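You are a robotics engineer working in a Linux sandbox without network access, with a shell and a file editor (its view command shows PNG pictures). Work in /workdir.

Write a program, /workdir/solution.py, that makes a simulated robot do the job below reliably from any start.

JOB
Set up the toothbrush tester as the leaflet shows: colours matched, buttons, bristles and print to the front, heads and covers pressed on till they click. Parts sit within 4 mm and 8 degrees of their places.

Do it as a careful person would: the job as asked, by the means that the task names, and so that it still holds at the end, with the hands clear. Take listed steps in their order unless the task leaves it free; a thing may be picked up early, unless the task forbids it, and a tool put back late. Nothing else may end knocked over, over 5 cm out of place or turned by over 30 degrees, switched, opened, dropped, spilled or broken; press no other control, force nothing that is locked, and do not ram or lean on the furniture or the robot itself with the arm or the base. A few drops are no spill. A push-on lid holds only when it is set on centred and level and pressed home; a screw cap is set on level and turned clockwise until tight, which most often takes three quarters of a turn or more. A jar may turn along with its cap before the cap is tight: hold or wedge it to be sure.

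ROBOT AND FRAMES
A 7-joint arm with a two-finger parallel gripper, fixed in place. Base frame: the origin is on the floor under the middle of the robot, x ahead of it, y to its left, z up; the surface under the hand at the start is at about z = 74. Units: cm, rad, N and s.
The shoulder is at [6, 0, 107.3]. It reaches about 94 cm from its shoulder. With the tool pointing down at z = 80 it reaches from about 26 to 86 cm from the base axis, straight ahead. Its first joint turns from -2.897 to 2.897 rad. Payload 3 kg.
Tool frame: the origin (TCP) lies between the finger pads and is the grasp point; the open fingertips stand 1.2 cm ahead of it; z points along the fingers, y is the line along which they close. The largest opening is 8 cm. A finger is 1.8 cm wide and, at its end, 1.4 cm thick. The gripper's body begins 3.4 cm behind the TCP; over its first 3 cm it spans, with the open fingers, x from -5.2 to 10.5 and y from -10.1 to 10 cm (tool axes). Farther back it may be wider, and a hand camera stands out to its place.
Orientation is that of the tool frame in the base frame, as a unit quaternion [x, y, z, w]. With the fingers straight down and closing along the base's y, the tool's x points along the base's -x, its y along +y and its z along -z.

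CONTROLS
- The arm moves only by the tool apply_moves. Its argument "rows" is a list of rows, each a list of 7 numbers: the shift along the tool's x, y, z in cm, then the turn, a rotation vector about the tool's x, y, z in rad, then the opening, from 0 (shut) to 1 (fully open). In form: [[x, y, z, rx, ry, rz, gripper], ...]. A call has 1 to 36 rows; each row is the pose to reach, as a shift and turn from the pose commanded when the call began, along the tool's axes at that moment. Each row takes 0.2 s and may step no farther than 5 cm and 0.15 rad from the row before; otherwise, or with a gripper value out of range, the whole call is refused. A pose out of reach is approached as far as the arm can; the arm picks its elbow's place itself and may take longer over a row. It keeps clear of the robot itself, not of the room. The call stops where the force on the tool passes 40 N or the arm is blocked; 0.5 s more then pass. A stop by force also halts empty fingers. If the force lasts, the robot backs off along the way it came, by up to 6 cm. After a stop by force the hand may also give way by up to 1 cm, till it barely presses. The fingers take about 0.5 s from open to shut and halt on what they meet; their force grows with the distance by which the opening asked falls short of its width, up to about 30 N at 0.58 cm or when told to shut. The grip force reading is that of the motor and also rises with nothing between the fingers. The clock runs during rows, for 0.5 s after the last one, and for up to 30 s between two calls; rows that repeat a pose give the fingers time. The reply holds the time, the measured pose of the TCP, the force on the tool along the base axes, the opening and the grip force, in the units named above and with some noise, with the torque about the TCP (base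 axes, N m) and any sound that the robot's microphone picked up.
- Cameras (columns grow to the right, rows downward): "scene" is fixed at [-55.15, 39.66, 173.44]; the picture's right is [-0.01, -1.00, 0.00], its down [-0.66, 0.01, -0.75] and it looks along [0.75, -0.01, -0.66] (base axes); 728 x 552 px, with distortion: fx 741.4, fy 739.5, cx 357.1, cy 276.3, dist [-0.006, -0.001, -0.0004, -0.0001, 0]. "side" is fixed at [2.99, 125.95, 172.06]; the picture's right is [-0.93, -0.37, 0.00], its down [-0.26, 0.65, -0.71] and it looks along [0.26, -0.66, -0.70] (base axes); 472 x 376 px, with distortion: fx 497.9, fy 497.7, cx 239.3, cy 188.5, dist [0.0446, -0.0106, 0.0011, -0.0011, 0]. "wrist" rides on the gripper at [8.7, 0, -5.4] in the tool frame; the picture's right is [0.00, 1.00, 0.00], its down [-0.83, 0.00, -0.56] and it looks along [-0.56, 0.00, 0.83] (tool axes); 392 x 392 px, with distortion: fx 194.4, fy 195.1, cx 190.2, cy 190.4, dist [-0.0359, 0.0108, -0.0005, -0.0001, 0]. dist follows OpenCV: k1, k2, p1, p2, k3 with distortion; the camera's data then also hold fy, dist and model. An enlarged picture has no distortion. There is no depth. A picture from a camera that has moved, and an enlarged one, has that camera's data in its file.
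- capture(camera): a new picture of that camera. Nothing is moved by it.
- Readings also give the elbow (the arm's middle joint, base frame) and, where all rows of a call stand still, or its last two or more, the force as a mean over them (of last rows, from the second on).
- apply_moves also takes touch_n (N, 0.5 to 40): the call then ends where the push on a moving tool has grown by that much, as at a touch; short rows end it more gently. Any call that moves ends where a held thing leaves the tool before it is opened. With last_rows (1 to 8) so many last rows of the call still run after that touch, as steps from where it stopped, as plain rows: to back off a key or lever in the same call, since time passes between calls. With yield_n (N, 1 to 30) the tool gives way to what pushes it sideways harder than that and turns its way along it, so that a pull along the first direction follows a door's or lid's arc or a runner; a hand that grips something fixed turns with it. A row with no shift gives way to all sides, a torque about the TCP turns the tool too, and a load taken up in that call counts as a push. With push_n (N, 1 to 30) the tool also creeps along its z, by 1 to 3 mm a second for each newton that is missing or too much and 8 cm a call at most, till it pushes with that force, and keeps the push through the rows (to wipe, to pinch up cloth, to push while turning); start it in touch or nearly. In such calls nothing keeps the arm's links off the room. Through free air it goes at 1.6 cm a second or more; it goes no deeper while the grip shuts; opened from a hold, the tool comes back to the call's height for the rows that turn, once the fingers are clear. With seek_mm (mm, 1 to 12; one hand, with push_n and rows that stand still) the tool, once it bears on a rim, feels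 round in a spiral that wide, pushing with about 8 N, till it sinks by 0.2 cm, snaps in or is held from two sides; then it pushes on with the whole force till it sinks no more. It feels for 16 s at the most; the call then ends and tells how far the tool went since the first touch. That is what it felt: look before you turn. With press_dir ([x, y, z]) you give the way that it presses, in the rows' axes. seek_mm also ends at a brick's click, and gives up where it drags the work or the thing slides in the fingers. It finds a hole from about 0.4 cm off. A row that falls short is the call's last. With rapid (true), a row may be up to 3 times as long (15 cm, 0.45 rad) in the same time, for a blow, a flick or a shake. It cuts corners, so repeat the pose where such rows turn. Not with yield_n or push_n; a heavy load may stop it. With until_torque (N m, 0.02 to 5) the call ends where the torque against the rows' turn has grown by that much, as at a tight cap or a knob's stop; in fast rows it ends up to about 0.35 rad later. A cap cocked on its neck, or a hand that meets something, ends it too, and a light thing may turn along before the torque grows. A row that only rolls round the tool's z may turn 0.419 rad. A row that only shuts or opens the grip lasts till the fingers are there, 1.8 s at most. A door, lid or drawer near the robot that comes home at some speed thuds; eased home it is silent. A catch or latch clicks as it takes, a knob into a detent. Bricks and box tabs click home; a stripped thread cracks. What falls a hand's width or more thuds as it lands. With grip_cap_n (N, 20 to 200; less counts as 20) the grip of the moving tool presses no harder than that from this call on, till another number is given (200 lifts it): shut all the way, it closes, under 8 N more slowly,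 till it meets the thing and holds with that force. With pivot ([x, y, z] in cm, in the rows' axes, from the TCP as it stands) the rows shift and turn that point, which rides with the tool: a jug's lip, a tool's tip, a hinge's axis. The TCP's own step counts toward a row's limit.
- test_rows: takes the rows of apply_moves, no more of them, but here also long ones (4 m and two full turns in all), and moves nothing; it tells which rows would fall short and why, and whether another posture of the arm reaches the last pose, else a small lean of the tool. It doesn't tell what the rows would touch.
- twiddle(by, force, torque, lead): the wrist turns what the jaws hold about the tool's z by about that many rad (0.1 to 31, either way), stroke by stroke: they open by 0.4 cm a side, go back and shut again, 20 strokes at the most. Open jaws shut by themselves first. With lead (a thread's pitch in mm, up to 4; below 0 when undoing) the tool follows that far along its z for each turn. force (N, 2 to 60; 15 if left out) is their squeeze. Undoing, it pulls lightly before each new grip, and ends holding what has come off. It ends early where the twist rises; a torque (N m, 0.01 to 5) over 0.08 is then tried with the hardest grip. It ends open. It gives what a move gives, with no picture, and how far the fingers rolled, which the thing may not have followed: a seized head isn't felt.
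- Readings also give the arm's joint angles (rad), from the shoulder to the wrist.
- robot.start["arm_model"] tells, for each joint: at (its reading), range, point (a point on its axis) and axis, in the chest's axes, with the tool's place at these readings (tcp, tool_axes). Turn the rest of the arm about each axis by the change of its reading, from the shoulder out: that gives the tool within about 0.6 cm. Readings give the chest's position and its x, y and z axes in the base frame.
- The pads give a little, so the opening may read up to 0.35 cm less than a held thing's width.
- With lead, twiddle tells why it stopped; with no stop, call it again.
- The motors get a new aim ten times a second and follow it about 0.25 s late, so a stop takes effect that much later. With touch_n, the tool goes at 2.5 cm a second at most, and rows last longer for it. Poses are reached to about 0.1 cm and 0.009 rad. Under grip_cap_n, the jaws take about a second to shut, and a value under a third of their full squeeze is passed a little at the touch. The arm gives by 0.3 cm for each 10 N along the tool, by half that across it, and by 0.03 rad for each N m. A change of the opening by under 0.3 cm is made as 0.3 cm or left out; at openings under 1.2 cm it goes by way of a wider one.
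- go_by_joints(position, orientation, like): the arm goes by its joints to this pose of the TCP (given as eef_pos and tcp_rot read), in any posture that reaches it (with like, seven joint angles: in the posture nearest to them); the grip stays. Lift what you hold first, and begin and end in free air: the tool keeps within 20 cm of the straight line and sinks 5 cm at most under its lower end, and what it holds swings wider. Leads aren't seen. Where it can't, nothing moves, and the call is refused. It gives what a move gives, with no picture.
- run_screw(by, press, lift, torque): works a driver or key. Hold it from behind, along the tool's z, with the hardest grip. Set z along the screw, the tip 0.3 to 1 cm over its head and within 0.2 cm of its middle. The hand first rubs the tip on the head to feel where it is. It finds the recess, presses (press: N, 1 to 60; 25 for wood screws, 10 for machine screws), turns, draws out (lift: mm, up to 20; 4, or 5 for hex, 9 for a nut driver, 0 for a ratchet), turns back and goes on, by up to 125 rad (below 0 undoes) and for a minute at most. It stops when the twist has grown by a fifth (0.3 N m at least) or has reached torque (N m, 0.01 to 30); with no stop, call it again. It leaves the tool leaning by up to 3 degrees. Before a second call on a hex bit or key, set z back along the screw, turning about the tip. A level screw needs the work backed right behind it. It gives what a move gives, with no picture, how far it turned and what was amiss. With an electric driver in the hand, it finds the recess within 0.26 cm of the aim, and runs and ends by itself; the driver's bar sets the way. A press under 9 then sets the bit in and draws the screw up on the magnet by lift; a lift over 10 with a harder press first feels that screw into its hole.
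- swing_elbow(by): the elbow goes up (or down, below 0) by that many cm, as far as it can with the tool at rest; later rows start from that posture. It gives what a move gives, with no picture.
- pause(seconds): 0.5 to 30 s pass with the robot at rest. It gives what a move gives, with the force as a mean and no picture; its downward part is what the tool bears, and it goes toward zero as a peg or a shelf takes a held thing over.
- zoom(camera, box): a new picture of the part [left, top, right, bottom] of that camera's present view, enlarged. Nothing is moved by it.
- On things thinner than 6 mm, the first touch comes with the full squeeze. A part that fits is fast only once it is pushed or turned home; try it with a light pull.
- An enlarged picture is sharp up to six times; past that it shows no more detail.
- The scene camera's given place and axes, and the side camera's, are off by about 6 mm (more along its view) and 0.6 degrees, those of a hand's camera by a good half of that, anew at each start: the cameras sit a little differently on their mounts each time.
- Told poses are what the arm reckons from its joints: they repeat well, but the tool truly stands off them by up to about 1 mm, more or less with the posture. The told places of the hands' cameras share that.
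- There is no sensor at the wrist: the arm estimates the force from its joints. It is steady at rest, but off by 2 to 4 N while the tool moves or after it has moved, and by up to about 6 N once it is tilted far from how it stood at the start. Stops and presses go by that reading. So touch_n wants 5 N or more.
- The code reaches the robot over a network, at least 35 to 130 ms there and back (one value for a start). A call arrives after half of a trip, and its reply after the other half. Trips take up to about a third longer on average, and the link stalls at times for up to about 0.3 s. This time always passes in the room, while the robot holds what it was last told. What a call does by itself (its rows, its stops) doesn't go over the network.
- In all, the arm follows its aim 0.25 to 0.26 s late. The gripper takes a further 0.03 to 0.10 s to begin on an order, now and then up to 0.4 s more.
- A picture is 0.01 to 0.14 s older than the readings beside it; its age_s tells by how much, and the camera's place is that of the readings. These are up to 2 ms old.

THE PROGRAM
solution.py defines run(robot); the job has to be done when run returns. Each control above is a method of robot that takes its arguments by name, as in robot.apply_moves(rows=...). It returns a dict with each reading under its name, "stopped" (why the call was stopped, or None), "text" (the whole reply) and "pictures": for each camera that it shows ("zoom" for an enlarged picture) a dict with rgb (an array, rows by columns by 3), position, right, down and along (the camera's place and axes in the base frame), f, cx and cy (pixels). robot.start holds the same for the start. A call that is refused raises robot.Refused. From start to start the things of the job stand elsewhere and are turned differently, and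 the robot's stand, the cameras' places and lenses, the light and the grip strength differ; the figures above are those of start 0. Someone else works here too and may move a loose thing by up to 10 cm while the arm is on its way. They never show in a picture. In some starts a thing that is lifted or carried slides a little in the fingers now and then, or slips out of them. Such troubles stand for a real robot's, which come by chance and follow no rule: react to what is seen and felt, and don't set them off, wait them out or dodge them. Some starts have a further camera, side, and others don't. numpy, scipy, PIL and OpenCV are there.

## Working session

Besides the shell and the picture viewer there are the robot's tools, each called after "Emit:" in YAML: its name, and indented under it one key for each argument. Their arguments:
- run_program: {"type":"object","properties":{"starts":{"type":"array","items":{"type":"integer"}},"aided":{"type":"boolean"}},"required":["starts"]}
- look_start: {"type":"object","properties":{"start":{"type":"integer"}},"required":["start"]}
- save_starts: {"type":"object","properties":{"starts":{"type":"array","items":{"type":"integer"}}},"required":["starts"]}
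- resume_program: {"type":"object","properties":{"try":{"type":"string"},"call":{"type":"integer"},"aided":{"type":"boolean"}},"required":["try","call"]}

Start 0 reads:
time_s: 0.0
eef_pos: [45.56, 22.16, 101.85]
tcp_rot: [0.0, 1.0, 0.0, 0.0]
force: [0.0, 0.0, 0.0]
torque: [0.0, 0.0, 0.0]
opening: 7.99
finger_force: 0.1
joint angles: [0.506, -0.215, 0.003, 2.456, 0.0, 0.901, 0.51]
elbow: [7.18, 0.69, 139.92]
chest position: [0.01, -0.0, 107.3]
chest axes: [[1.0, 0.0, 0.0], [0.0, 1.0, 0.0], [0.0, 0.0, 1.0]]
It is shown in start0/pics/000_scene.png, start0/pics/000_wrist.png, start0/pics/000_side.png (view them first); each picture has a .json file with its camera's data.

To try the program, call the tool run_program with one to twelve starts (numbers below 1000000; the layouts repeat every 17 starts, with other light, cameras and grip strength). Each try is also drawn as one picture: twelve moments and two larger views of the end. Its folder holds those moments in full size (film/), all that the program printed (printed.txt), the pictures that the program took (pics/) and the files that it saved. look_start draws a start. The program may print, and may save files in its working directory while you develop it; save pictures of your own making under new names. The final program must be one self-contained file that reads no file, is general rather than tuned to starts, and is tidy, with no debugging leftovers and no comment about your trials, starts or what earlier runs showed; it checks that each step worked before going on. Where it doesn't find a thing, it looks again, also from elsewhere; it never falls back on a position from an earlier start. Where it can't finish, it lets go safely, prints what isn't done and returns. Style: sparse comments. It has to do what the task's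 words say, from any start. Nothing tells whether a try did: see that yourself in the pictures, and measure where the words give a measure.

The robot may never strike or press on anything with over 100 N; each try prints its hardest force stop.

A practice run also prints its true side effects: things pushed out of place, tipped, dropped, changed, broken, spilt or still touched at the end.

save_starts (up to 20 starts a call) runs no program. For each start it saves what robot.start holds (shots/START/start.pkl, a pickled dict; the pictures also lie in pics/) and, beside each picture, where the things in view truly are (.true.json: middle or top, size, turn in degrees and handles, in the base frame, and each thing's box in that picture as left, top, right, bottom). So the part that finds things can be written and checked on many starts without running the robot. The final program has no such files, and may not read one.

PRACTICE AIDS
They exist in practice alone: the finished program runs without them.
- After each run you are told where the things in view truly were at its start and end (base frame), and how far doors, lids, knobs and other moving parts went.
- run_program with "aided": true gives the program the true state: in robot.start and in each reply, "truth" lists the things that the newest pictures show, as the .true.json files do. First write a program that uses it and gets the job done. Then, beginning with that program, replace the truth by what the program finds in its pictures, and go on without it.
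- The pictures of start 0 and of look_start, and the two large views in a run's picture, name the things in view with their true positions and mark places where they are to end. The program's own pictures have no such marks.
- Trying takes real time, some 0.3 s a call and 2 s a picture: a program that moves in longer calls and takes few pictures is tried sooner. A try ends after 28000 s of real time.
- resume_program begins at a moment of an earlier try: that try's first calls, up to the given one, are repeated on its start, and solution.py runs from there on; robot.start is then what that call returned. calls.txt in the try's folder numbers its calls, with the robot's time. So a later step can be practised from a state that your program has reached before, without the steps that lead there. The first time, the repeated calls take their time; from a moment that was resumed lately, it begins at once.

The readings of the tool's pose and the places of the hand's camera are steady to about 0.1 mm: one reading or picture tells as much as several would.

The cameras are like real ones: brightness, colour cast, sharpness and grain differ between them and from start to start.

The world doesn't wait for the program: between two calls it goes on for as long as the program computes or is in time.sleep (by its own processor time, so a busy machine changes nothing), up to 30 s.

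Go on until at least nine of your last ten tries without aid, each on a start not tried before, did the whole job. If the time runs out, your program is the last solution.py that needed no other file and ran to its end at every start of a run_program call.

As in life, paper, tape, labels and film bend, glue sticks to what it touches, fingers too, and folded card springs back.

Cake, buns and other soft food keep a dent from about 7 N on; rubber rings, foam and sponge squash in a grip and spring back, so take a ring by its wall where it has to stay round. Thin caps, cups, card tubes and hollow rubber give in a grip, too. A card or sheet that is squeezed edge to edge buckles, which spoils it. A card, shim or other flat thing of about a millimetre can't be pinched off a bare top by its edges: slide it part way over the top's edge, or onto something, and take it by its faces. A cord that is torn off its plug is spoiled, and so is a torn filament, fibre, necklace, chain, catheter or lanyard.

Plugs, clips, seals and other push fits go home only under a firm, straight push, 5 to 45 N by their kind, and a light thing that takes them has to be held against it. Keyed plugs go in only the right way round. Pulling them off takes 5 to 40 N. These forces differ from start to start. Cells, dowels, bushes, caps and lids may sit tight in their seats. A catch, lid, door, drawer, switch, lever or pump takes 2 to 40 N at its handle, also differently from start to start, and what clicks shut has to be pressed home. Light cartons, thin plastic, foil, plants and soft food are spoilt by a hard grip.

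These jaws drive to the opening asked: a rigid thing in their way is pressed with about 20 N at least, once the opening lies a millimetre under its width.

```bash
cd /workdir; ls -laR . | head -60; cat start0/pics/*.json; nproc; free -g; python3 -c "import cv2, numpy, scipy; print(cv2.__version__, numpy.__version__, scipy.__version__)"; pip list 2>/dev/null | head -80
```

```text
.:
total 16
drwxr-xr-x  4 agent agent 4096 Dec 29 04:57 .
drwxr-xr-x 22 root  root  4096 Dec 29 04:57 ..
drwxr-xr-x  2 agent agent 4096 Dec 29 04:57 pics
drwxr-xr-x  3 agent agent 4096 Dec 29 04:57 start0

./pics:
total 8
drwxr-xr-x 2 agent agent 4096 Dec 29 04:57 .
drwxr-xr-x 4 agent agent 4096 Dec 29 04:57 ..

./start0:
total 12
drwxr-xr-x 3 agent agent 4096 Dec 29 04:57 .
drwxr-xr-x 4 agent agent 4096 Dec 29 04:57 ..
drwxr-xr-x 2 agent agent 4096 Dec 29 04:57 pics

./start0/pics:
total 976
drwxr-xr-x 2 agent agent   4096 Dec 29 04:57 .
drwxr-xr-x 3 agent agent   4096 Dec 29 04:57 ..
-rw-r--r-- 1 agent agent    277 Jan  1  1970 000_scene.json
-rw-r--r-- 1 agent agent 549418 Jan  1  1970 000_scene.png
-rw-r--r-- 1 agent agent    276 Jan  1  1970 000_side.json
-rw-r--r-- 1 agent agent 241276 Jan  1  1970 000_side.png
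-rw-r--r-- 1 agent agent    272 Jan  1  1970 000_wrist.json
-rw-r--r-- 1 agent agent 182728 Jan  1  1970 000_wrist.png
{"position": [-55.15, 39.66, 173.44], "right": [-0.0128, -0.9999, 0.0], "down": [-0.6632, 0.0085, -0.7484], "along": [0.7483, -0.0096, -0.6633], "f": 741.4, "cx": 357.1, "cy": 276.3, "fy": 739.5, "dist": [-0.006, -0.001, -0.0004, -0.0001, 0], "model": "radial", "age_s": 0.045}{"position": [2.99, 125.95, 172.06], "right": [-0.9307, -0.3658, 0.0], "down": [-0.2564, 0.6523, -0.7133], "along": [0.2609, -0.6639, -0.7009], "f": 497.9, "cx": 239.3, "cy": 188.5, "fy": 497.7, "dist": [0.0446, -0.0106, 0.0011, -0.0011, 0], "model": "radial", "age_s": 0.074}{"position": [36.85, 22.2, 107.18], "right": [0.0014, 1.0, -0.0011], "down": [0.827, -0.0005, 0.5622], "along": [0.5622, -0.0017, -0.827], "f": 194.4, "cx": 190.2, "cy": 190.4, "fy": 195.1, "dist": [-0.0359, 0.0108, -0.0005, -0.0001, 0], "model": "radial", "age_s": 0.023}2
               total        used        free      shared  buff/cache   available
Mem:               3           0           3           0           0           3
Swap:              0           0           0
4.12.0 2.3.5 1.16.1
```

View /workdir/start0/pics/000_scene.png

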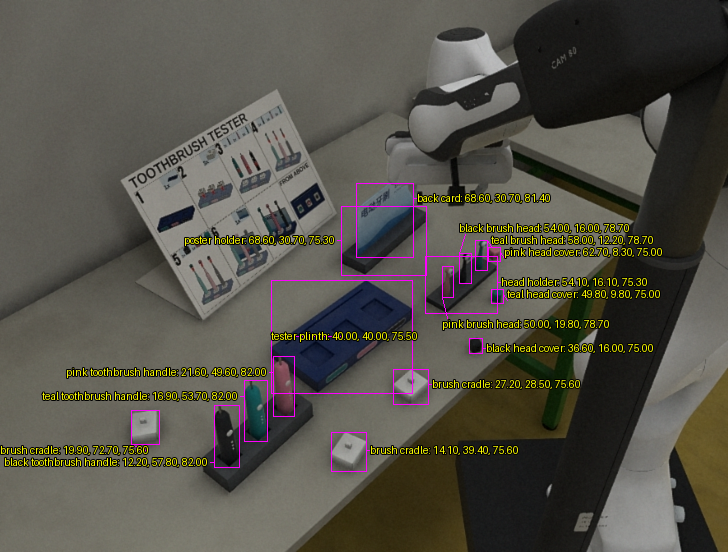

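View /workdir/start0/pics/000_wrist.png

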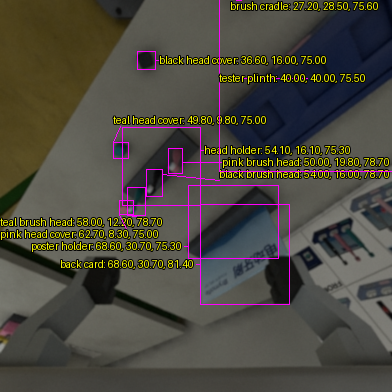

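View /workdir/start0/pics/000_side.png

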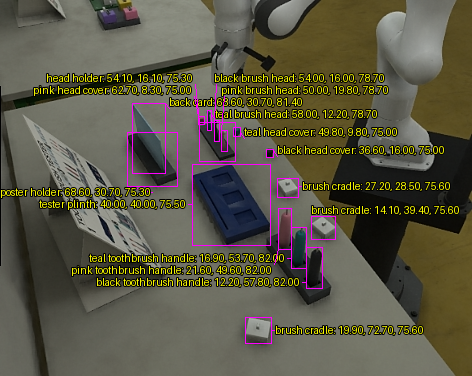

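Emit:
save_starts:
  starts: [0,1,2,3,4,5,6,7,8,9,10,11,12,13,14,15,16]

```text
shots/0: start.pkl, pics/000_scene.true.json, pics/000_wrist.true.json, pics/000_side.true.json
shots/1: start.pkl, pics/000_scene.true.json, pics/000_wrist.true.json, pics/000_side.true.json
shots/2: start.pkl, pics/000_scene.true.json, pics/000_wrist.true.json, pics/000_side.true.json
shots/3: start.pkl, pics/000_scene.true.json, pics/000_wrist.true.json, pics/000_side.true.json
shots/4: start.pkl, pics/000_scene.true.json, pics/000_wrist.true.json, pics/000_side.true.json
shots/5: start.pkl, pics/000_scene.true.json, pics/000_wrist.true.json, pics/000_side.true.json
shots/6: start.pkl, pics/000_scene.true.json, pics/000_wrist.true.json, pics/000_side.true.json
shots/7: start.pkl, pics/000_scene.true.json, pics/000_wrist.true.json, pics/000_side.true.json
shots/8: start.pkl, pics/000_scene.true.json, pics/000_wrist.true.json, pics/000_side.true.json
shots/9: start.pkl, pics/000_scene.true.json, pics/000_wrist.true.json, pics/000_side.true.json
shots/10: start.pkl, pics/000_scene.true.json, pics/000_wrist.true.json, pics/000_side.true.json
shots/11: start.pkl, pics/000_scene.true.json, pics/000_wrist.true.json, pics/000_side.true.json
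shots/12: start.pkl, pics/000_scene.true.json, pics/000_wrist.true.json, pics/000_side.true.json
shots/13: start.pkl, pics/000_scene.true.json, pics/000_wrist.true.json, pics/000_side.true.json
shots/14: start.pkl, pics/000_scene.true.json, pics/000_wrist.true.json, pics/000_side.true.json
shots/15: start.pkl, pics/000_scene.true.json, pics/000_wrist.true.json, pics/000_side.true.json
shots/16: start.pkl, pics/000_scene.true.json, pics/000_wrist.true.json, pics/000_side.true.json
```

```bash
cd /workdir; cat > solution.py <<'E'
import pickle
def run(robot):
    s = robot.start
    for k,v in s.items():
        if k!='pictures': print(k, v)
    for box in ([110,80,350,320],[130,130,250,250],[190,100,310,220],[150,200,270,320],[220,150,340,270],[260,270,420,400],[190,340,330,500],[410,220,530,340],[330,170,440,280],[320,420,380,480]):
        r = robot.zoom(camera='scene', box=box)
        print(r['text'])
        print({k:v for k,v in r['pictures']['zoom'].items() if k!='rgb'}, r['pictures']['zoom']['rgb'].shape)
E
```

```text
(no output)
```

Emit:
run_program:
  starts: [0]
  aided: true

```text
start 0: the program ran to its end; ended at 1 s after 10 calls; force stops 0; side effects: none; picture: runs/002_start0/film.png
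truly, at the start (base frame, cm): brush cradle middle [19.9, 72.7, 75.6], turned 100.0 degrees; teal toothbrush handle middle [16.9, 53.7, 82.0], turned -41.0 degrees; brush cradle middle [27.2, 28.5, 75.6], turned -135.0 degrees; pink toothbrush handle middle [21.6, 49.6, 82.0], turned -41.0 degrees; brush cradle middle [14.1, 39.4, 75.6], turned -120.0 degrees; black toothbrush handle middle [12.2, 57.8, 82.0], turned -41.0 degrees; back card middle [68.6, 30.7, 81.4], turned -39.0 degrees; teal brush head middle [58.0, 12.2, 78.7], turned -44.0 degrees; teal head cover middle [49.8, 9.8, 75.0], turned 73.0 degrees; pink brush head middle [50.0, 19.8, 78.7], turned -44.0 degrees; pink head cover middle [62.7, 8.3, 75.0], turned -60.0 degrees; black brush head middle [54.0, 16.0, 78.7], turned -44.0 degrees; black head cover middle [36.6, 16.0, 75.0], turned -72.0 degrees; head holder middle [54.1, 16.1, 75.3], turned -44.0 degrees; tester plinth middle [40.0, 40.0, 75.5], turned -45.0 degrees; poster holder middle [68.6, 30.7, 75.3], turned -39.0 degrees
truly, at the end (base frame, cm): brush cradle middle [19.9, 72.7, 75.6], turned 100.0 degrees; teal toothbrush handle middle [16.9, 53.7, 82.0], turned -41.0 degrees; brush cradle middle [27.2, 28.5, 75.6], turned -135.0 degrees; pink toothbrush handle middle [21.6, 49.6, 82.0], turned -41.0 degrees; brush cradle middle [14.1, 39.4, 75.6], turned -120.0 degrees; black toothbrush handle middle [12.2, 57.8, 82.0], turned -41.0 degrees; back card middle [68.6, 30.7, 81.4], turned -39.0 degrees; teal brush head middle [58.0, 12.2, 78.7], turned -44.0 degrees; teal head cover middle [49.8, 9.8, 75.0], turned 73.0 degrees; pink brush head middle [50.0, 19.8, 78.7], turned -44.0 degrees; pink head cover middle [62.7, 8.3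, 75.0], turned -60.0 degrees; black brush head middle [54.0, 16.0, 78.7], turned -44.0 degrees; black head cover middle [36.6, 16.0, 75.0], turned -72.0 degrees; head holder middle [54.1, 16.1, 75.3], turned -44.0 degrees; tester plinth middle [40.0, 40.0, 75.5], turned -45.0 degrees; poster holder middle [68.6, 30.7, 75.3], turned -39.0 degrees
  0.0085, -0.7484]), 'along': array([ 0.7483, -0.0096, -0.6633]), 'f': 3383.6, 'cx': 1126.8, 'cy': 669.4, 'age_s': 0.072} (549, 728, 3)
4.56 times; it has an f, cx and cy of its own
{'position': array([-55.15,  39.66, 173.44]), 'right': array([-0.0128, -0.9999,  0.    ]), 'down': array([-0.6632,  0.0085, -0.7484]), 'along': array([ 0.7483, -0.0096, -0.6633]), 'f': 3383.6, 'cx': 852.7, 'cy': 806.6, 'age_s': 0.059} (549, 728, 3)
4.56 times; it has an f, cx and cy of its own
{'position': array([-55.15,  39.66, 173.44]), 'right': array([-0.0128, -0.9999,  0.    ]), 'down': array([-0.6632,  0.0085, -0.7484]), 'along': array([ 0.7483, -0.0096, -0.6633]), 'f': 3383.6, 'cx': 1035.2, 'cy': 349.1, 'age_s': 0.082} (549, 728, 3)
4.57 times; it has an f, cx and cy of its own
{'position': array([-55.15,  39.66, 173.44]), 'right': array([-0.0128, -0.9999,  0.    ]), 'down': array([-0.6632,  0.0085, -0.7484]), 'along': array([ 0.7483, -0.0096, -0.6633]), 'f': 3385.9, 'cx': 716.2, 'cy': 578.1, 'age_s': 0.049} (549, 728, 3)
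4.21 times; it has an f, cx and cy of its own
{'position': array([-55.15,  39.66, 173.44]), 'right': array([-0.0128, -0.9999,  0.    ]), 'down': array([-0.6632,  0.0085, -0.7484]), 'along': array([ 0.7483, -0.0096, -0.6633]), 'f': 3122.8, 'cx': 435.9, 'cy': 26.6, 'age_s': 0.083} (549, 728, 3)
3.42 times; it has an f, cx and cy of its own
{'position': array([-55.15,  39.66, 173.44]), 'right': array([-0.0128, -0.9999,  0.    ]), 'down': array([-0.6632,  0.0085, -0.7484]), 'along': array([ 0.7483, -0.0096, -0.6633]), 'f': 2533.8, 'cx': 696.0, 'cy': -218.3, 'age_s': 0.106} (549, 728, 3)
4.56 times; it has an f, cx and cy of its own
{'position': array([-55.15,  39.66, 173.44]), 'right': array([-0.0128, -0.9999,  0.    ]), 'down': array([-0.6632,  0.0085, -0.7484]), 'along': array([ 0.7483, -0.0096, -0.6633]), 'f': 3383.6, 'cx': -151.4, 'cy': 257.4, 'age_s': 0.063} (549, 728, 3)
4.98 times; it has an f, cx and cy of its own
{'position': array([-55.15,  39.66, 173.44]), 'right': array([-0.0128, -0.9999,  0.    ]), 'down': array([-0.6632,  0.0085, -0.7484]), 'along': array([ 0.7483, -0.0096, -0.6633]), 'f': 3691.9, 'cx': 224.8, 'cy': 530.7, 'age_s': 0.096} (549, 728, 3)
9.12 times; it has an f, cx and cy of its own
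{'position': array([-55.15,  39.66, 173.44]), 'right': array([-0.0128, -0.9999,  0.    ]), 'down': array([-0.6632,  0.0085, -0.7484]), 'along': array([ 0.7483, -0.0096, -0.6633]), 'f': 6762.6, 'cx': 428.9, 'cy': -1314.9, 'age_s': 0.053} (549, 728, 3)
```

```bash
cd /workdir; ls -R runs/002_start0 | head -60; cat runs/002_start0/printed.txt | head -c 9000; cat shots/0/pics/000_scene.true.json
```

```text
runs/002_start0:
calls.txt
film
film.png
pics
printed.txt
solution.py

runs/002_start0/film:
00_0s.png
01_0s.png
02_0s.png
03_0s.png
04_0s.png
05_0s.png
06_1s.png
07_1s.png
08_1s.png
09_1s.png
10_1s.png
11_1s.png

runs/002_start0/pics:
000_scene.json
000_scene.png
000_side.json
000_side.png
000_wrist.json
000_wrist.png
001_zoom.json
001_zoom.png
002_zoom.json
002_zoom.png
003_zoom.json
003_zoom.png
004_zoom.json
004_zoom.png
005_zoom.json
005_zoom.png
006_zoom.json
006_zoom.png
007_zoom.json
007_zoom.png
008_zoom.json
008_zoom.png
009_zoom.json
009_zoom.png
010_zoom.json
010_zoom.png
stopped None
text time_s: 0.0
eef_pos: [45.56, 22.16, 101.85]
tcp_rot: [0.0, 1.0, 0.0, 0.0]
force: [0.0, 0.0, 0.0]
torque: [0.0, 0.0, 0.0]
opening: 7.99
finger_force: 0.1
joint angles: [0.506, -0.215, 0.003, 2.456, 0.0, 0.901, 0.51]
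elbow: [7.18, 0.69, 139.92]
chest position: [0.01, -0.0, 107.3]
chest axes: [[1.0, 0.0, 0.0], [0.0, 1.0, 0.0], [0.0, 0.0, 1.0]]
time_s 0.0
eef_pos [45.56, 22.16, 101.85]
tcp_rot [0.0, 1.0, 0.0, 0.0]
force [0.0, 0.0, 0.0]
torque [0.0, 0.0, 0.0]
opening 7.99
finger_force 0.1
joint angles [0.506, -0.215, 0.003, 2.456, 0.0, 0.901, 0.51]
elbow [7.18, 0.69, 139.92]
chest position [0.01, -0.0, 107.3]
chest axes [[1.0, 0.0, 0.0], [0.0, 1.0, 0.0], [0.0, 0.0, 1.0]]
truth [{'name': 'brush cradle', 'centre': [19.9, 72.7, 75.6], 'size': [4.0, 4.8, 3.2], 'yaw': 100.0, 'tilt': 0, 'foot_top_z': [74.0, 77.2]}, {'name': 'teal toothbrush handle', 'centre': [16.9, 53.7, 82.0], 'size': [2.7, 2.7, 14.8], 'yaw': -41.0, 'tilt': 0, 'foot_top_z': [74.6, 89.4]}, {'name': 'brush cradle', 'centre': [27.2, 28.5, 75.6], 'size': [4.0, 4.8, 3.2], 'yaw': -135.0, 'tilt': 0, 'foot_top_z': [74.0, 77.2]}, {'name': 'pink toothbrush handle', 'centre': [21.6, 49.6, 82.0], 'size': [2.7, 2.7, 14.8], 'yaw': -41.0, 'tilt': 0, 'foot_top_z': [74.6, 89.4]}, {'name': 'brush cradle', 'centre': [14.1, 39.4, 75.6], 'size': [4.0, 4.8, 3.2], 'yaw': -120.0, 'tilt': 0, 'foot_top_z': [74.0, 77.2]}, {'name': 'black toothbrush handle', 'centre': [12.2, 57.8, 82.0], 'size': [2.7, 2.7, 14.8], 'yaw': -41.0, 'tilt': 0, 'foot_top_z': [74.6, 89.4]}, {'name': 'back card', 'centre': [68.6, 30.7, 81.4], 'size': [20.0, 0.3, 14.0], 'yaw': -39.0, 'tilt': 0, 'foot_top_z': [74.4, 88.4]}, {'name': 'teal brush head', 'centre': [58.0, 12.2, 78.7], 'size': [1.4, 1.6, 6.9], 'yaw': -44.0, 'tilt': 0, 'foot_top_z': [75.2, 82.1]}, {'name': 'teal head cover', 'centre': [49.8, 9.8, 75.0], 'size': [1.9, 1.9, 2.1], 'yaw': 73.0, 'tilt': 0, 'foot_top_z': [74.0, 76.1]}, {'name': 'pink brush head', 'centre': [50.0, 19.8, 78.7], 'size': [1.4, 1.6, 6.9], 'yaw':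 -44.0, 'tilt': 0, 'foot_top_z': [75.2, 82.1]}, {'name': 'pink head cover', 'centre': [62.7, 8.3, 75.0], 'size': [1.9, 1.9, 2.1], 'yaw': -60.0, 'tilt': 0, 'foot_top_z': [74.0, 76.1]}, {'name': 'black brush head', 'centre': [54.0, 16.0, 78.7], 'size': [1.4, 1.6, 6.9], 'yaw': -44.0, 'tilt': 0, 'foot_top_z': [75.2, 82.1]}, {'name': 'black head cover', 'centre': [36.6, 16.0, 75.0], 'size': [1.9, 1.9, 2.1], 'yaw': -72.0, 'tilt': 0, 'foot_top_z': [74.0, 76.1]}, {'name': 'head holder', 'centre': [54.1, 16.1, 75.3], 'size': [17.0, 5.0, 2.6], 'yaw': -44.0, 'tilt': 0, 'foot_top_z': [74.0, 76.6]}, {'name': 'tester plinth', 'centre': [40.0, 40.0, 75.5], 'size': [25.0, 12.0, 3.0], 'yaw': -45.0, 'tilt': 0, 'foot_top_z': [74.0, 77.0]}, {'name': 'poster holder', 'centre': [68.6, 30.7, 75.3], 'size': [22.5, 6.0, 2.6], 'yaw': -39.0, 'tilt': 0, 'foot_top_z': [74.0, 76.6]}]
arm_model {'at': [0.50649, -0.21415, 0.00436, 2.4555, 0.0007, 0.90042, 0.51033], 'range': [[-2.86234, 2.86234], [-1.72788, 1.72788], [-2.86234, 2.86234], [0.10472, 3.03687], [-2.86234, 2.86234], [-0.57596, 3.12414], [-3.64774, 2.07694]], 'point': [[6.0, 0.0, 0.0], [6.0, 0.0, 0.0], [0.13, -3.26, 30.88], [7.16, 0.68, 32.63], [37.89, 17.88, 15.23], [37.89, 17.88, 15.23], [45.56, 22.17, 4.53]], 'axis': [[0.0, 0.0, 1.0], [-0.4851, 0.8745, 0.0], [-0.1858, -0.1031, 0.9772], [-0.4888, 0.8724, -0.0009], [0.6837, 0.3824, -0.6215], [-0.4883, 0.8727, -0.0003], [-0.0001, -0.0004, -1.0]], 'slides': [False, False, False, False, False, False, False], 'tcp': [45.56, 22.17, -5.47], 'tool_axes': [[-1.0, 0.0001, 0.0001], [0.0001, 1.0, -0.0004], [-0.0001, -0.0004, -1.0]]}
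2.28 times; it has an f, cx and cy of its own
{'position': array([-55.15,  39.66, 173.44]), 'right': array([-0.0128, -0.9999,  0.    ]), 'down': array([-0.6632,  0.0085, -0.7484]), 'along': array([ 0.7483, -0.0096, -0.6633]), 'f': 1690.6, 'cx': 653.9, 'cy': 449.0, 'age_s': 0.049} (549, 728, 3)
4.56 times; it has an f, cx and cy of its own
{'position': array([-55.15,  39.66, 173.44]), 'right': array([-0.0128, -0.9999,  0.    ]), 'down': array([-0.6632,  0.0085, -0.7484]), 'along': array([ 0.7483, -0.0096, -0.6633]), 'f': 3383.6, 'cx': 1126.8, 'cy': 669.4, 'age_s': 0.072} (549, 728, 3)
4.56 times; it has an f, cx and cy of its own
{'position': array([-55.15,  39.66, 173.44]), 'right': array([-0.0128, -0.9999,  0.    ]), 'down': array([-0.6632,  0.0085, -0.7484]), 'along': array([ 0.7483, -0.0096, -0.6633]), 'f': 3383.6, 'cx': 852.7, 'cy': 806.6, 'age_s': 0.059} (549, 728, 3)
4.56 times; it has an f, cx and cy of its own
{'position': array([-55.15,  39.66, 173.44]), 'right': array([-0.0128, -0.9999,  0.    ]), 'down': array([-0.6632,  0.0085, -0.7484]), 'along': array([ 0.7483, -0.0096, -0.6633]), 'f': 3383.6, 'cx': 1035.2, 'cy': 349.1, 'age_s': 0.082} (549, 728, 3)
4.57 times; it has an f, cx and cy of its own
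{'position': array([-55.15,  39.66, 173.44]), 'right': array([-0.0128, -0.9999,  0.    ]), 'down': array([-0.6632,  0.0085, -0.7484]), 'along': array([ 0.7483, -0.0096, -0.6633]), 'f': 3385.9, 'cx': 716.2, 'cy': 578.1, 'age_s': 0.049} (549, 728, 3)
4.21 times; it has an f, cx and cy of its own
{'position': array([-55.15,  39.66, 173.44]), 'right': array([-0.0128, -0.9999,  0.    ]), 'down': array([-0.6632,  0.0085, -0.7484]), 'along': array([ 0.7483, -0.0096, -0.6633]), 'f': 3122.8, 'cx': 435.9, 'cy': 26.6, 'age_s': 0.083} (549, 728, 3)
3.42 times; it has an f, cx and cy of its own
{'position': array([-55.15,  39.66, 173.44]), 'right': array([-0.0128, -0.9999,  0.    ]), 'down': array([-0.6632,  0.0085, -0.7484]), 'along': array([ 0.7483, -0.0096, -0.6633]), 'f': 2533.8, 'cx': 696.0, 'cy': -218.3, 'age_s': 0.106} (549, 728, 3)
4.56 times; it has an f, cx and cy of its own
{'position': array([-55.15,  39.66, 173.44]), 'right': array([-0.0128, -0.9999,  0.    ]), 'down': array([-0.6632,  0.0085, -0.7484]), 'along': array([ 0.7483, -0.0096, -0.6633]), 'f': 3383.6, 'cx': -151.4, 'cy': 257.4, 'age_s': 0.063} (549, 728, 3)
4.98 times; it has an f, cx and cy of its own
{'position': array([-55.15,  39.66, 173.44]), 'right': array([-0.0128, -0.9999,  0.    ]), 'down': array([-0.6632,  0.0085, -0.7484]), 'along': array([ 0.7483, -0.0096, -0.6633]), 'f': 3691.9, 'cx': 224.8, 'cy': 530.7, 'age_s': 0.096} (549, 728, 3)
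9.12 times; it has an f, cx and cy of its own
{'position': array([-55.15,  39.66, 173.44]), 'right': array([-0.0128, -0.9999,  0.    ]), 'down': array([-0.6632,  0.0085, -0.7484]), 'along': array([ 0.7483, -0.0096, -0.6633]), 'f': 6762.6, 'cx': 428.9, 'cy': -1314.9, 'age_s': 0.053} (549, 728, 3)
{"time_s": 0.0, "things": [{"name": "brush cradle", "centre": [19.9, 72.7, 75.6], "size": [4.0, 4.8, 3.2], "yaw": 100.0, "tilt": 0, "foot_top_z": [74.0, 77.2], "box": [131, 410, 159, 444]}, {"name": "teal toothbrush handle", "centre": [16.9, 53.7, 82.0], "size": [2.7, 2.7, 14.8], "yaw": -41.0, "tilt": 0, "foot_top_z": [74.6, 89.4], "box": [244, 380, 267, 441]}, {"name": "brush cradle", "centre": [27.2, 28.5, 75.6], "size": [4.0, 4.8, 3.2], "yaw": -135.0, "tilt": 0, "foot_top_z": [74.0, 77.2], "box": [393, 369, 428, 404]}, {"name": "pink toothbrush handle", "centre": [21.6, 49.6, 82.0], "size": [2.7, 2.7, 14.8], "yaw": -41.0, "tilt": 0, "foot_top_z": [74.6, 89.4], "box": [273, 356, 294, 416]}, {"name": "brush cradle", "centre": [14.1, 39.4, 75.6], "size": [4.0, 4.8, 3.2], "yaw": -120.0, "tilt": 0, "foot_top_z": [74.0, 77.2], "box": [331, 432, 366, 471]}, {"name": "black toothbrush handle", "centre": [12.2, 57.8, 82.0], "size": [2.7, 2.7, 14.8], "yaw": -41.0, "tilt": 0, "foot_top_z": [74.6, 89.4], "box": [214, 405, 239, 467]}, {"name": "back card", "centre": [68.6, 30.7, 81.4], "size": [20.0, 0.3, 14.0], "yaw": -39.0, "tilt": 0, "foot_top_z": [74.4, 88.4], "box": [356, 183, 413, 257]}, {"name": "teal brush head", "centre": [58.0, 12.2, 78.7], "size": [1.4, 1.6, 6.9], "yaw": -44.0, "tilt": 0, "foot_top_z": [75.2, 82.1], "box": [475, 240, 487, 270]}, {"name": "teal head cover", "centre": [49.8, 9.8, 75.0], "size": [1.9, 1.9, 2.1], "yaw": 73.0, "tilt": 0, "foot_top_z": [74.0, 76.1], "box":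 [491, 289, 503, 303]}, {"name": "pink brush head", "centre": [50.0, 19.8, 78.7], "size": [1.4, 1.6, 6.9], "yaw": -44.0, "tilt": 0, "foot_top_z": [75.2, 82.1], "box": [442, 266, 453, 297]}, {"name": "pink head cover", "centre": [62.7, 8.3, 75.0], "size": [1.9, 1.9, 2.1], "yaw": -60.0, "tilt": 0, "foot_top_z": [74.0, 76.1], "box": [488, 247, 500, 261]}, {"name": "black brush head", "centre": [54.0, 16.0, 78.7], "size": [1.4, 1.6, 6.9], "yaw": -44.0, "tilt": 0, "foot_top_z": [75.2, 82.1], "box": [459, 253, 471, 283]}, {"name": "black head cover", "centre": [36.6, 16.0, 75.0], "size": [1.9, 1.9, 2.1], "yaw": -72.0, "tilt": 0, "foot_top_z": [74.0, 76.1], "box": [469, 338, 482, 353]}, {"name": "head holder", "centre": [54.1, 16.1, 75.3], "size": [17.0, 5.0, 2.6], "yaw": -44.0, "tilt": 0, "foot_top_z": [74.0, 76.6], "box": [425, 256, 497, 313]}, {"name": "tester plinth", "centre": [40.0, 40.0, 75.5], "size": [25.0, 12.0, 3.0], "yaw": -45.0, "tilt": 0, "foot_top_z": [74.0, 77.0], "box": [271, 280, 412, 393]}, {"name": "poster holder", "centre": [68.6, 30.7, 75.3], "size": [22.5, 6.0, 2.6], "yaw": -39.0, "tilt": 0, "foot_top_z": [74.0, 76.6], "box": [341, 206, 426, 275]}]}
```

View /workdir/runs/002_start0/pics/001_zoom.png

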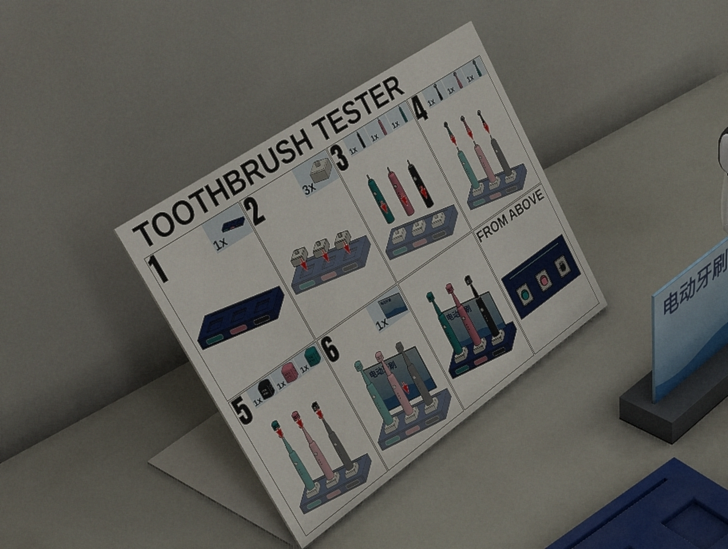

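View /workdir/runs/002_start0/pics/003_zoom.png

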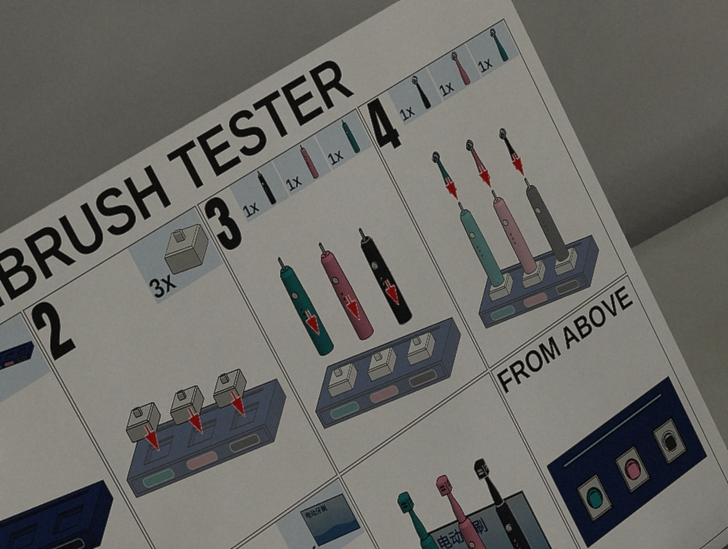

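View /workdir/runs/002_start0/pics/004_zoom.png

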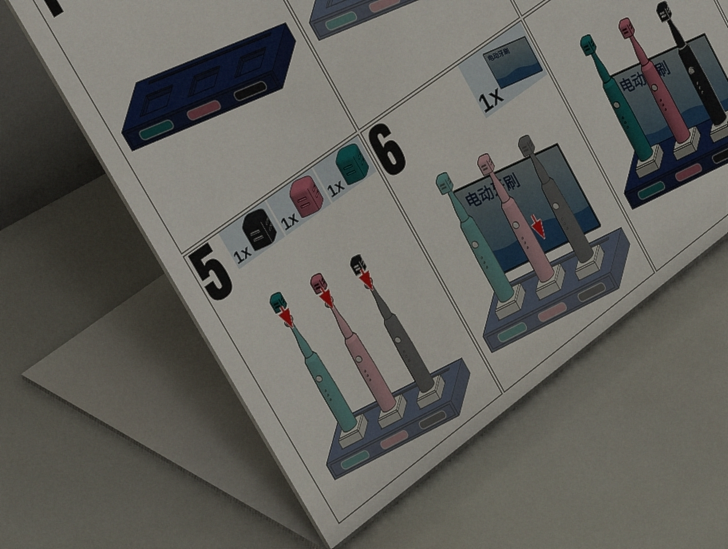

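View /workdir/runs/002_start0/pics/006_zoom.png

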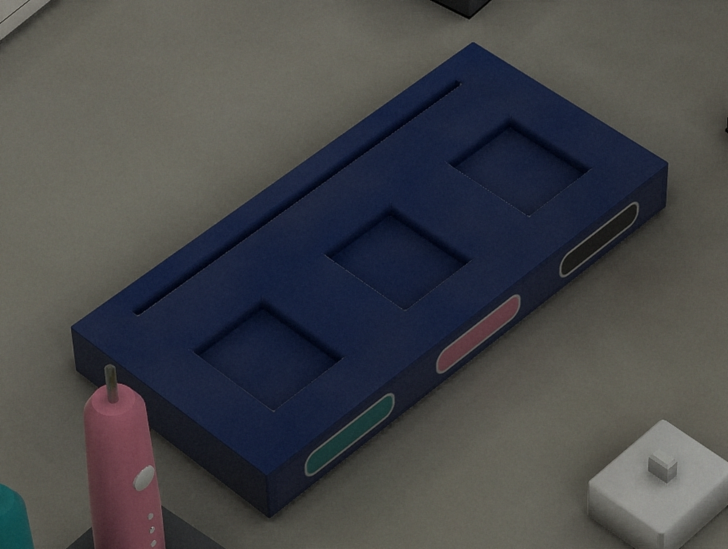

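View /workdir/runs/002_start0/pics/007_zoom.png

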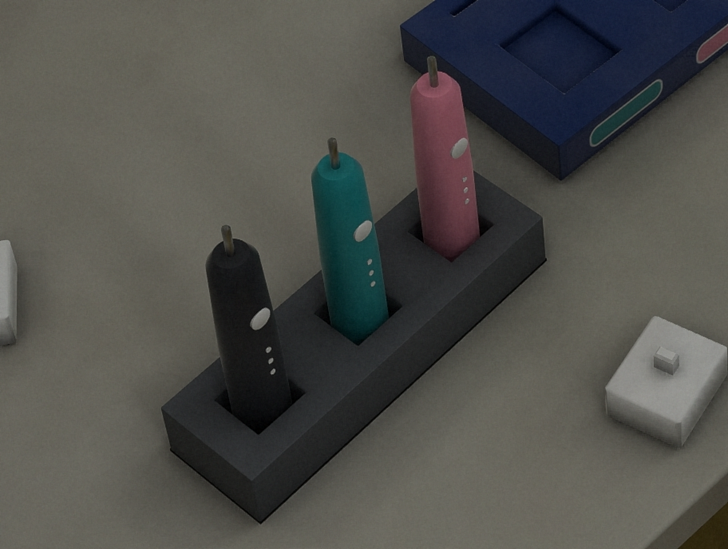

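View /workdir/runs/002_start0/pics/008_zoom.png

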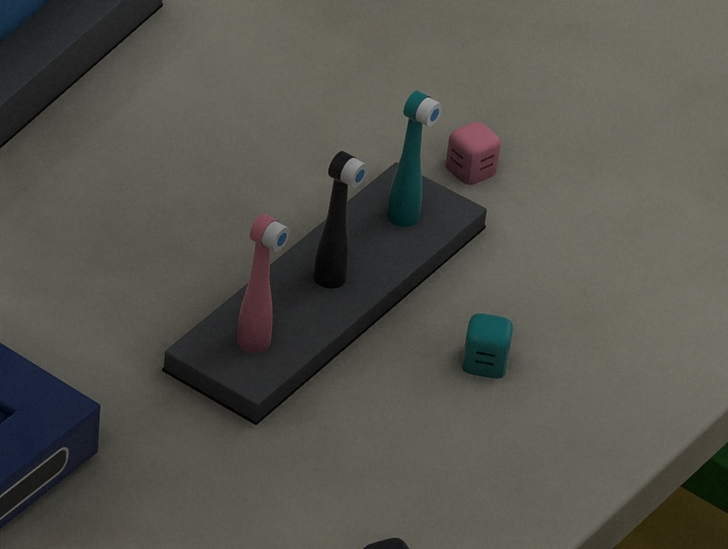

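View /workdir/runs/002_start0/film.png

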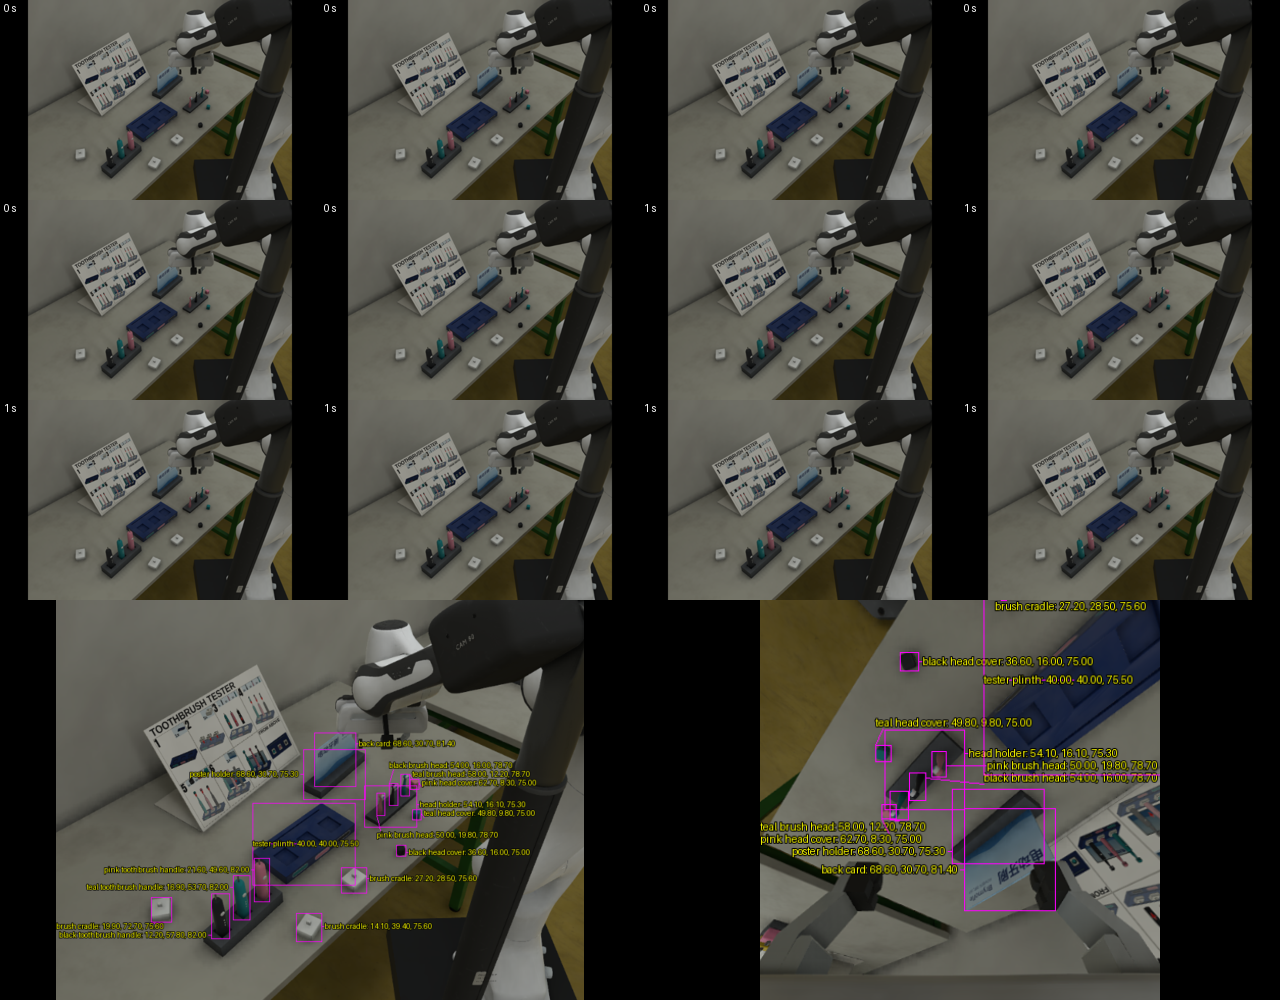

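```bash
cd /workdir; cat > mont.py <<'E'
import sys, cv2, numpy as np
def mont(files, out, cols=3, w=640, gain=1.0):
    ims=[]
    for f in files:
        im=cv2.imread(f) if isinstance(f,str) else f
        h=int(im.shape[0]*w/im.shape[1])
        im=cv2.resize(im,(w,h),interpolation=cv2.INTER_AREA if im.shape[1]>w else cv2.INTER_CUBIC)
        im=np.clip(im*gain,0,255).astype(np.uint8)
        if isinstance(f,str): cv2.putText(im,f[-32:],(4,14),0,0.45,(0,255,255),1)
        ims.append(im)
    H=max(i.shape[0] for i in ims)
    ims=[np.pad(i,((0,H-i.shape[0]),(0,0),(0,0))) for i in ims]
    while len(ims)%cols: ims.append(np.zeros_like(ims[0]))
    cv2.imwrite(out,np.vstack([np.hstack(ims[i:i+cols]) for i in range(0,len(ims),cols)]))
if __name__=='__main__':
    mont(sys.argv[5:],sys.argv[1],int(sys.argv[2]),int(sys.argv[3]),float(sys.argv[4]))
E
mkdir -p v
python3 mont.py v/a.png 3 640 1 shots/{1,2,3,4,5,6}/pics/000_scene.png
python3 mont.py v/b.png 3 640 1 shots/{7,8,9,10,11,12}/pics/000_scene.png
python3 mont.py v/c.png 2 640 1 shots/{13,14,15,16}/pics/000_scene.png
python3 - <<'E'
import pickle, json, numpy as np, glob
for s in range(17):
    st=pickle.load(open(f'shots/{s}/start.pkl','rb'))
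    T={}
    for f in glob.glob(f'shots/{s}/pics/*.true.json'):
        for t in json.load(open(f))['things']:
            T[(t['name'],tuple(t['centre']))]=t
    print('start',s,st['eef_pos'],st['tcp_rot'],st['chest position'],{k:(v['rgb'].shape,np.round(v['position']).tolist(),v['f']) for k,v in st['pictures'].items()}, len(T))
    P=[t for t in T.values() if t['name']=='tester plinth'][0]
    print('   plinth',P['centre'],P['yaw'],P['size'])
    a=np.radians(P['yaw']); R=np.array([[np.cos(a),np.sin(a)],[-np.sin(a),np.cos(a)]])
    o=[]
    for k in sorted(T):
        t=T[k]
        if t is P: continue
        p=R@(np.array(t['centre'][:2])-P['centre'][:2])
        o.append('%s (%.0f,%.0f,%d)'%(t['name'].replace('toothbrush ','').replace('brush ','').replace('head cover','cov'),p[0],p[1],(t['yaw']-P['yaw']+180)%360-180))
    print('   ','; '.join(o))
E
```

```text
start 0 [45.56, 22.16, 101.85] [0.0, 1.0, 0.0, 0.0] [0.01, -0.0, 107.3] {'scene': ((552, 728, 3), [-55.0, 40.0, 173.0], 741.4), 'wrist': ((392, 392, 3), [37.0, 22.0, 107.0], 194.4), 'side': ((376, 472, 3), [3.0, 126.0, 172.0], 497.9)} 16
   plinth [40.0, 40.0, 75.5] -45.0 [25.0, 12.0, 3.0]
    back card (27,14,6); black head (27,-7,1); black cov (15,-19,-27); black handle (-32,-7,4); cradle (-18,-19,-75); cradle (-37,9,145); cradle (-1,-17,-90); head holder (27,-7,1); pink head (21,-7,1); pink cov (38,-6,-15); pink handle (-20,-6,4); poster holder (27,14,6); teal head (32,-7,1); teal cov (28,-14,118); teal handle (-26,-7,4)
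start 1 [40.55, 12.19, 107.33] [0.0, 1.0, 0.0, 0.001] [-0.01, 0.0, 107.27] {'scene': ((552, 728, 3), [50.0, -38.0, 109.0], 599.8), 'wrist': ((392, 392, 3), [32.0, 12.0, 113.0], 194.4), 'side': ((376, 472, 3), [-20.0, 95.0, 150.0], 340.5)} 14Traceback (most recent call last):
  File "<stdin>", line 9, in <module>
IndexError: list index out of range
```

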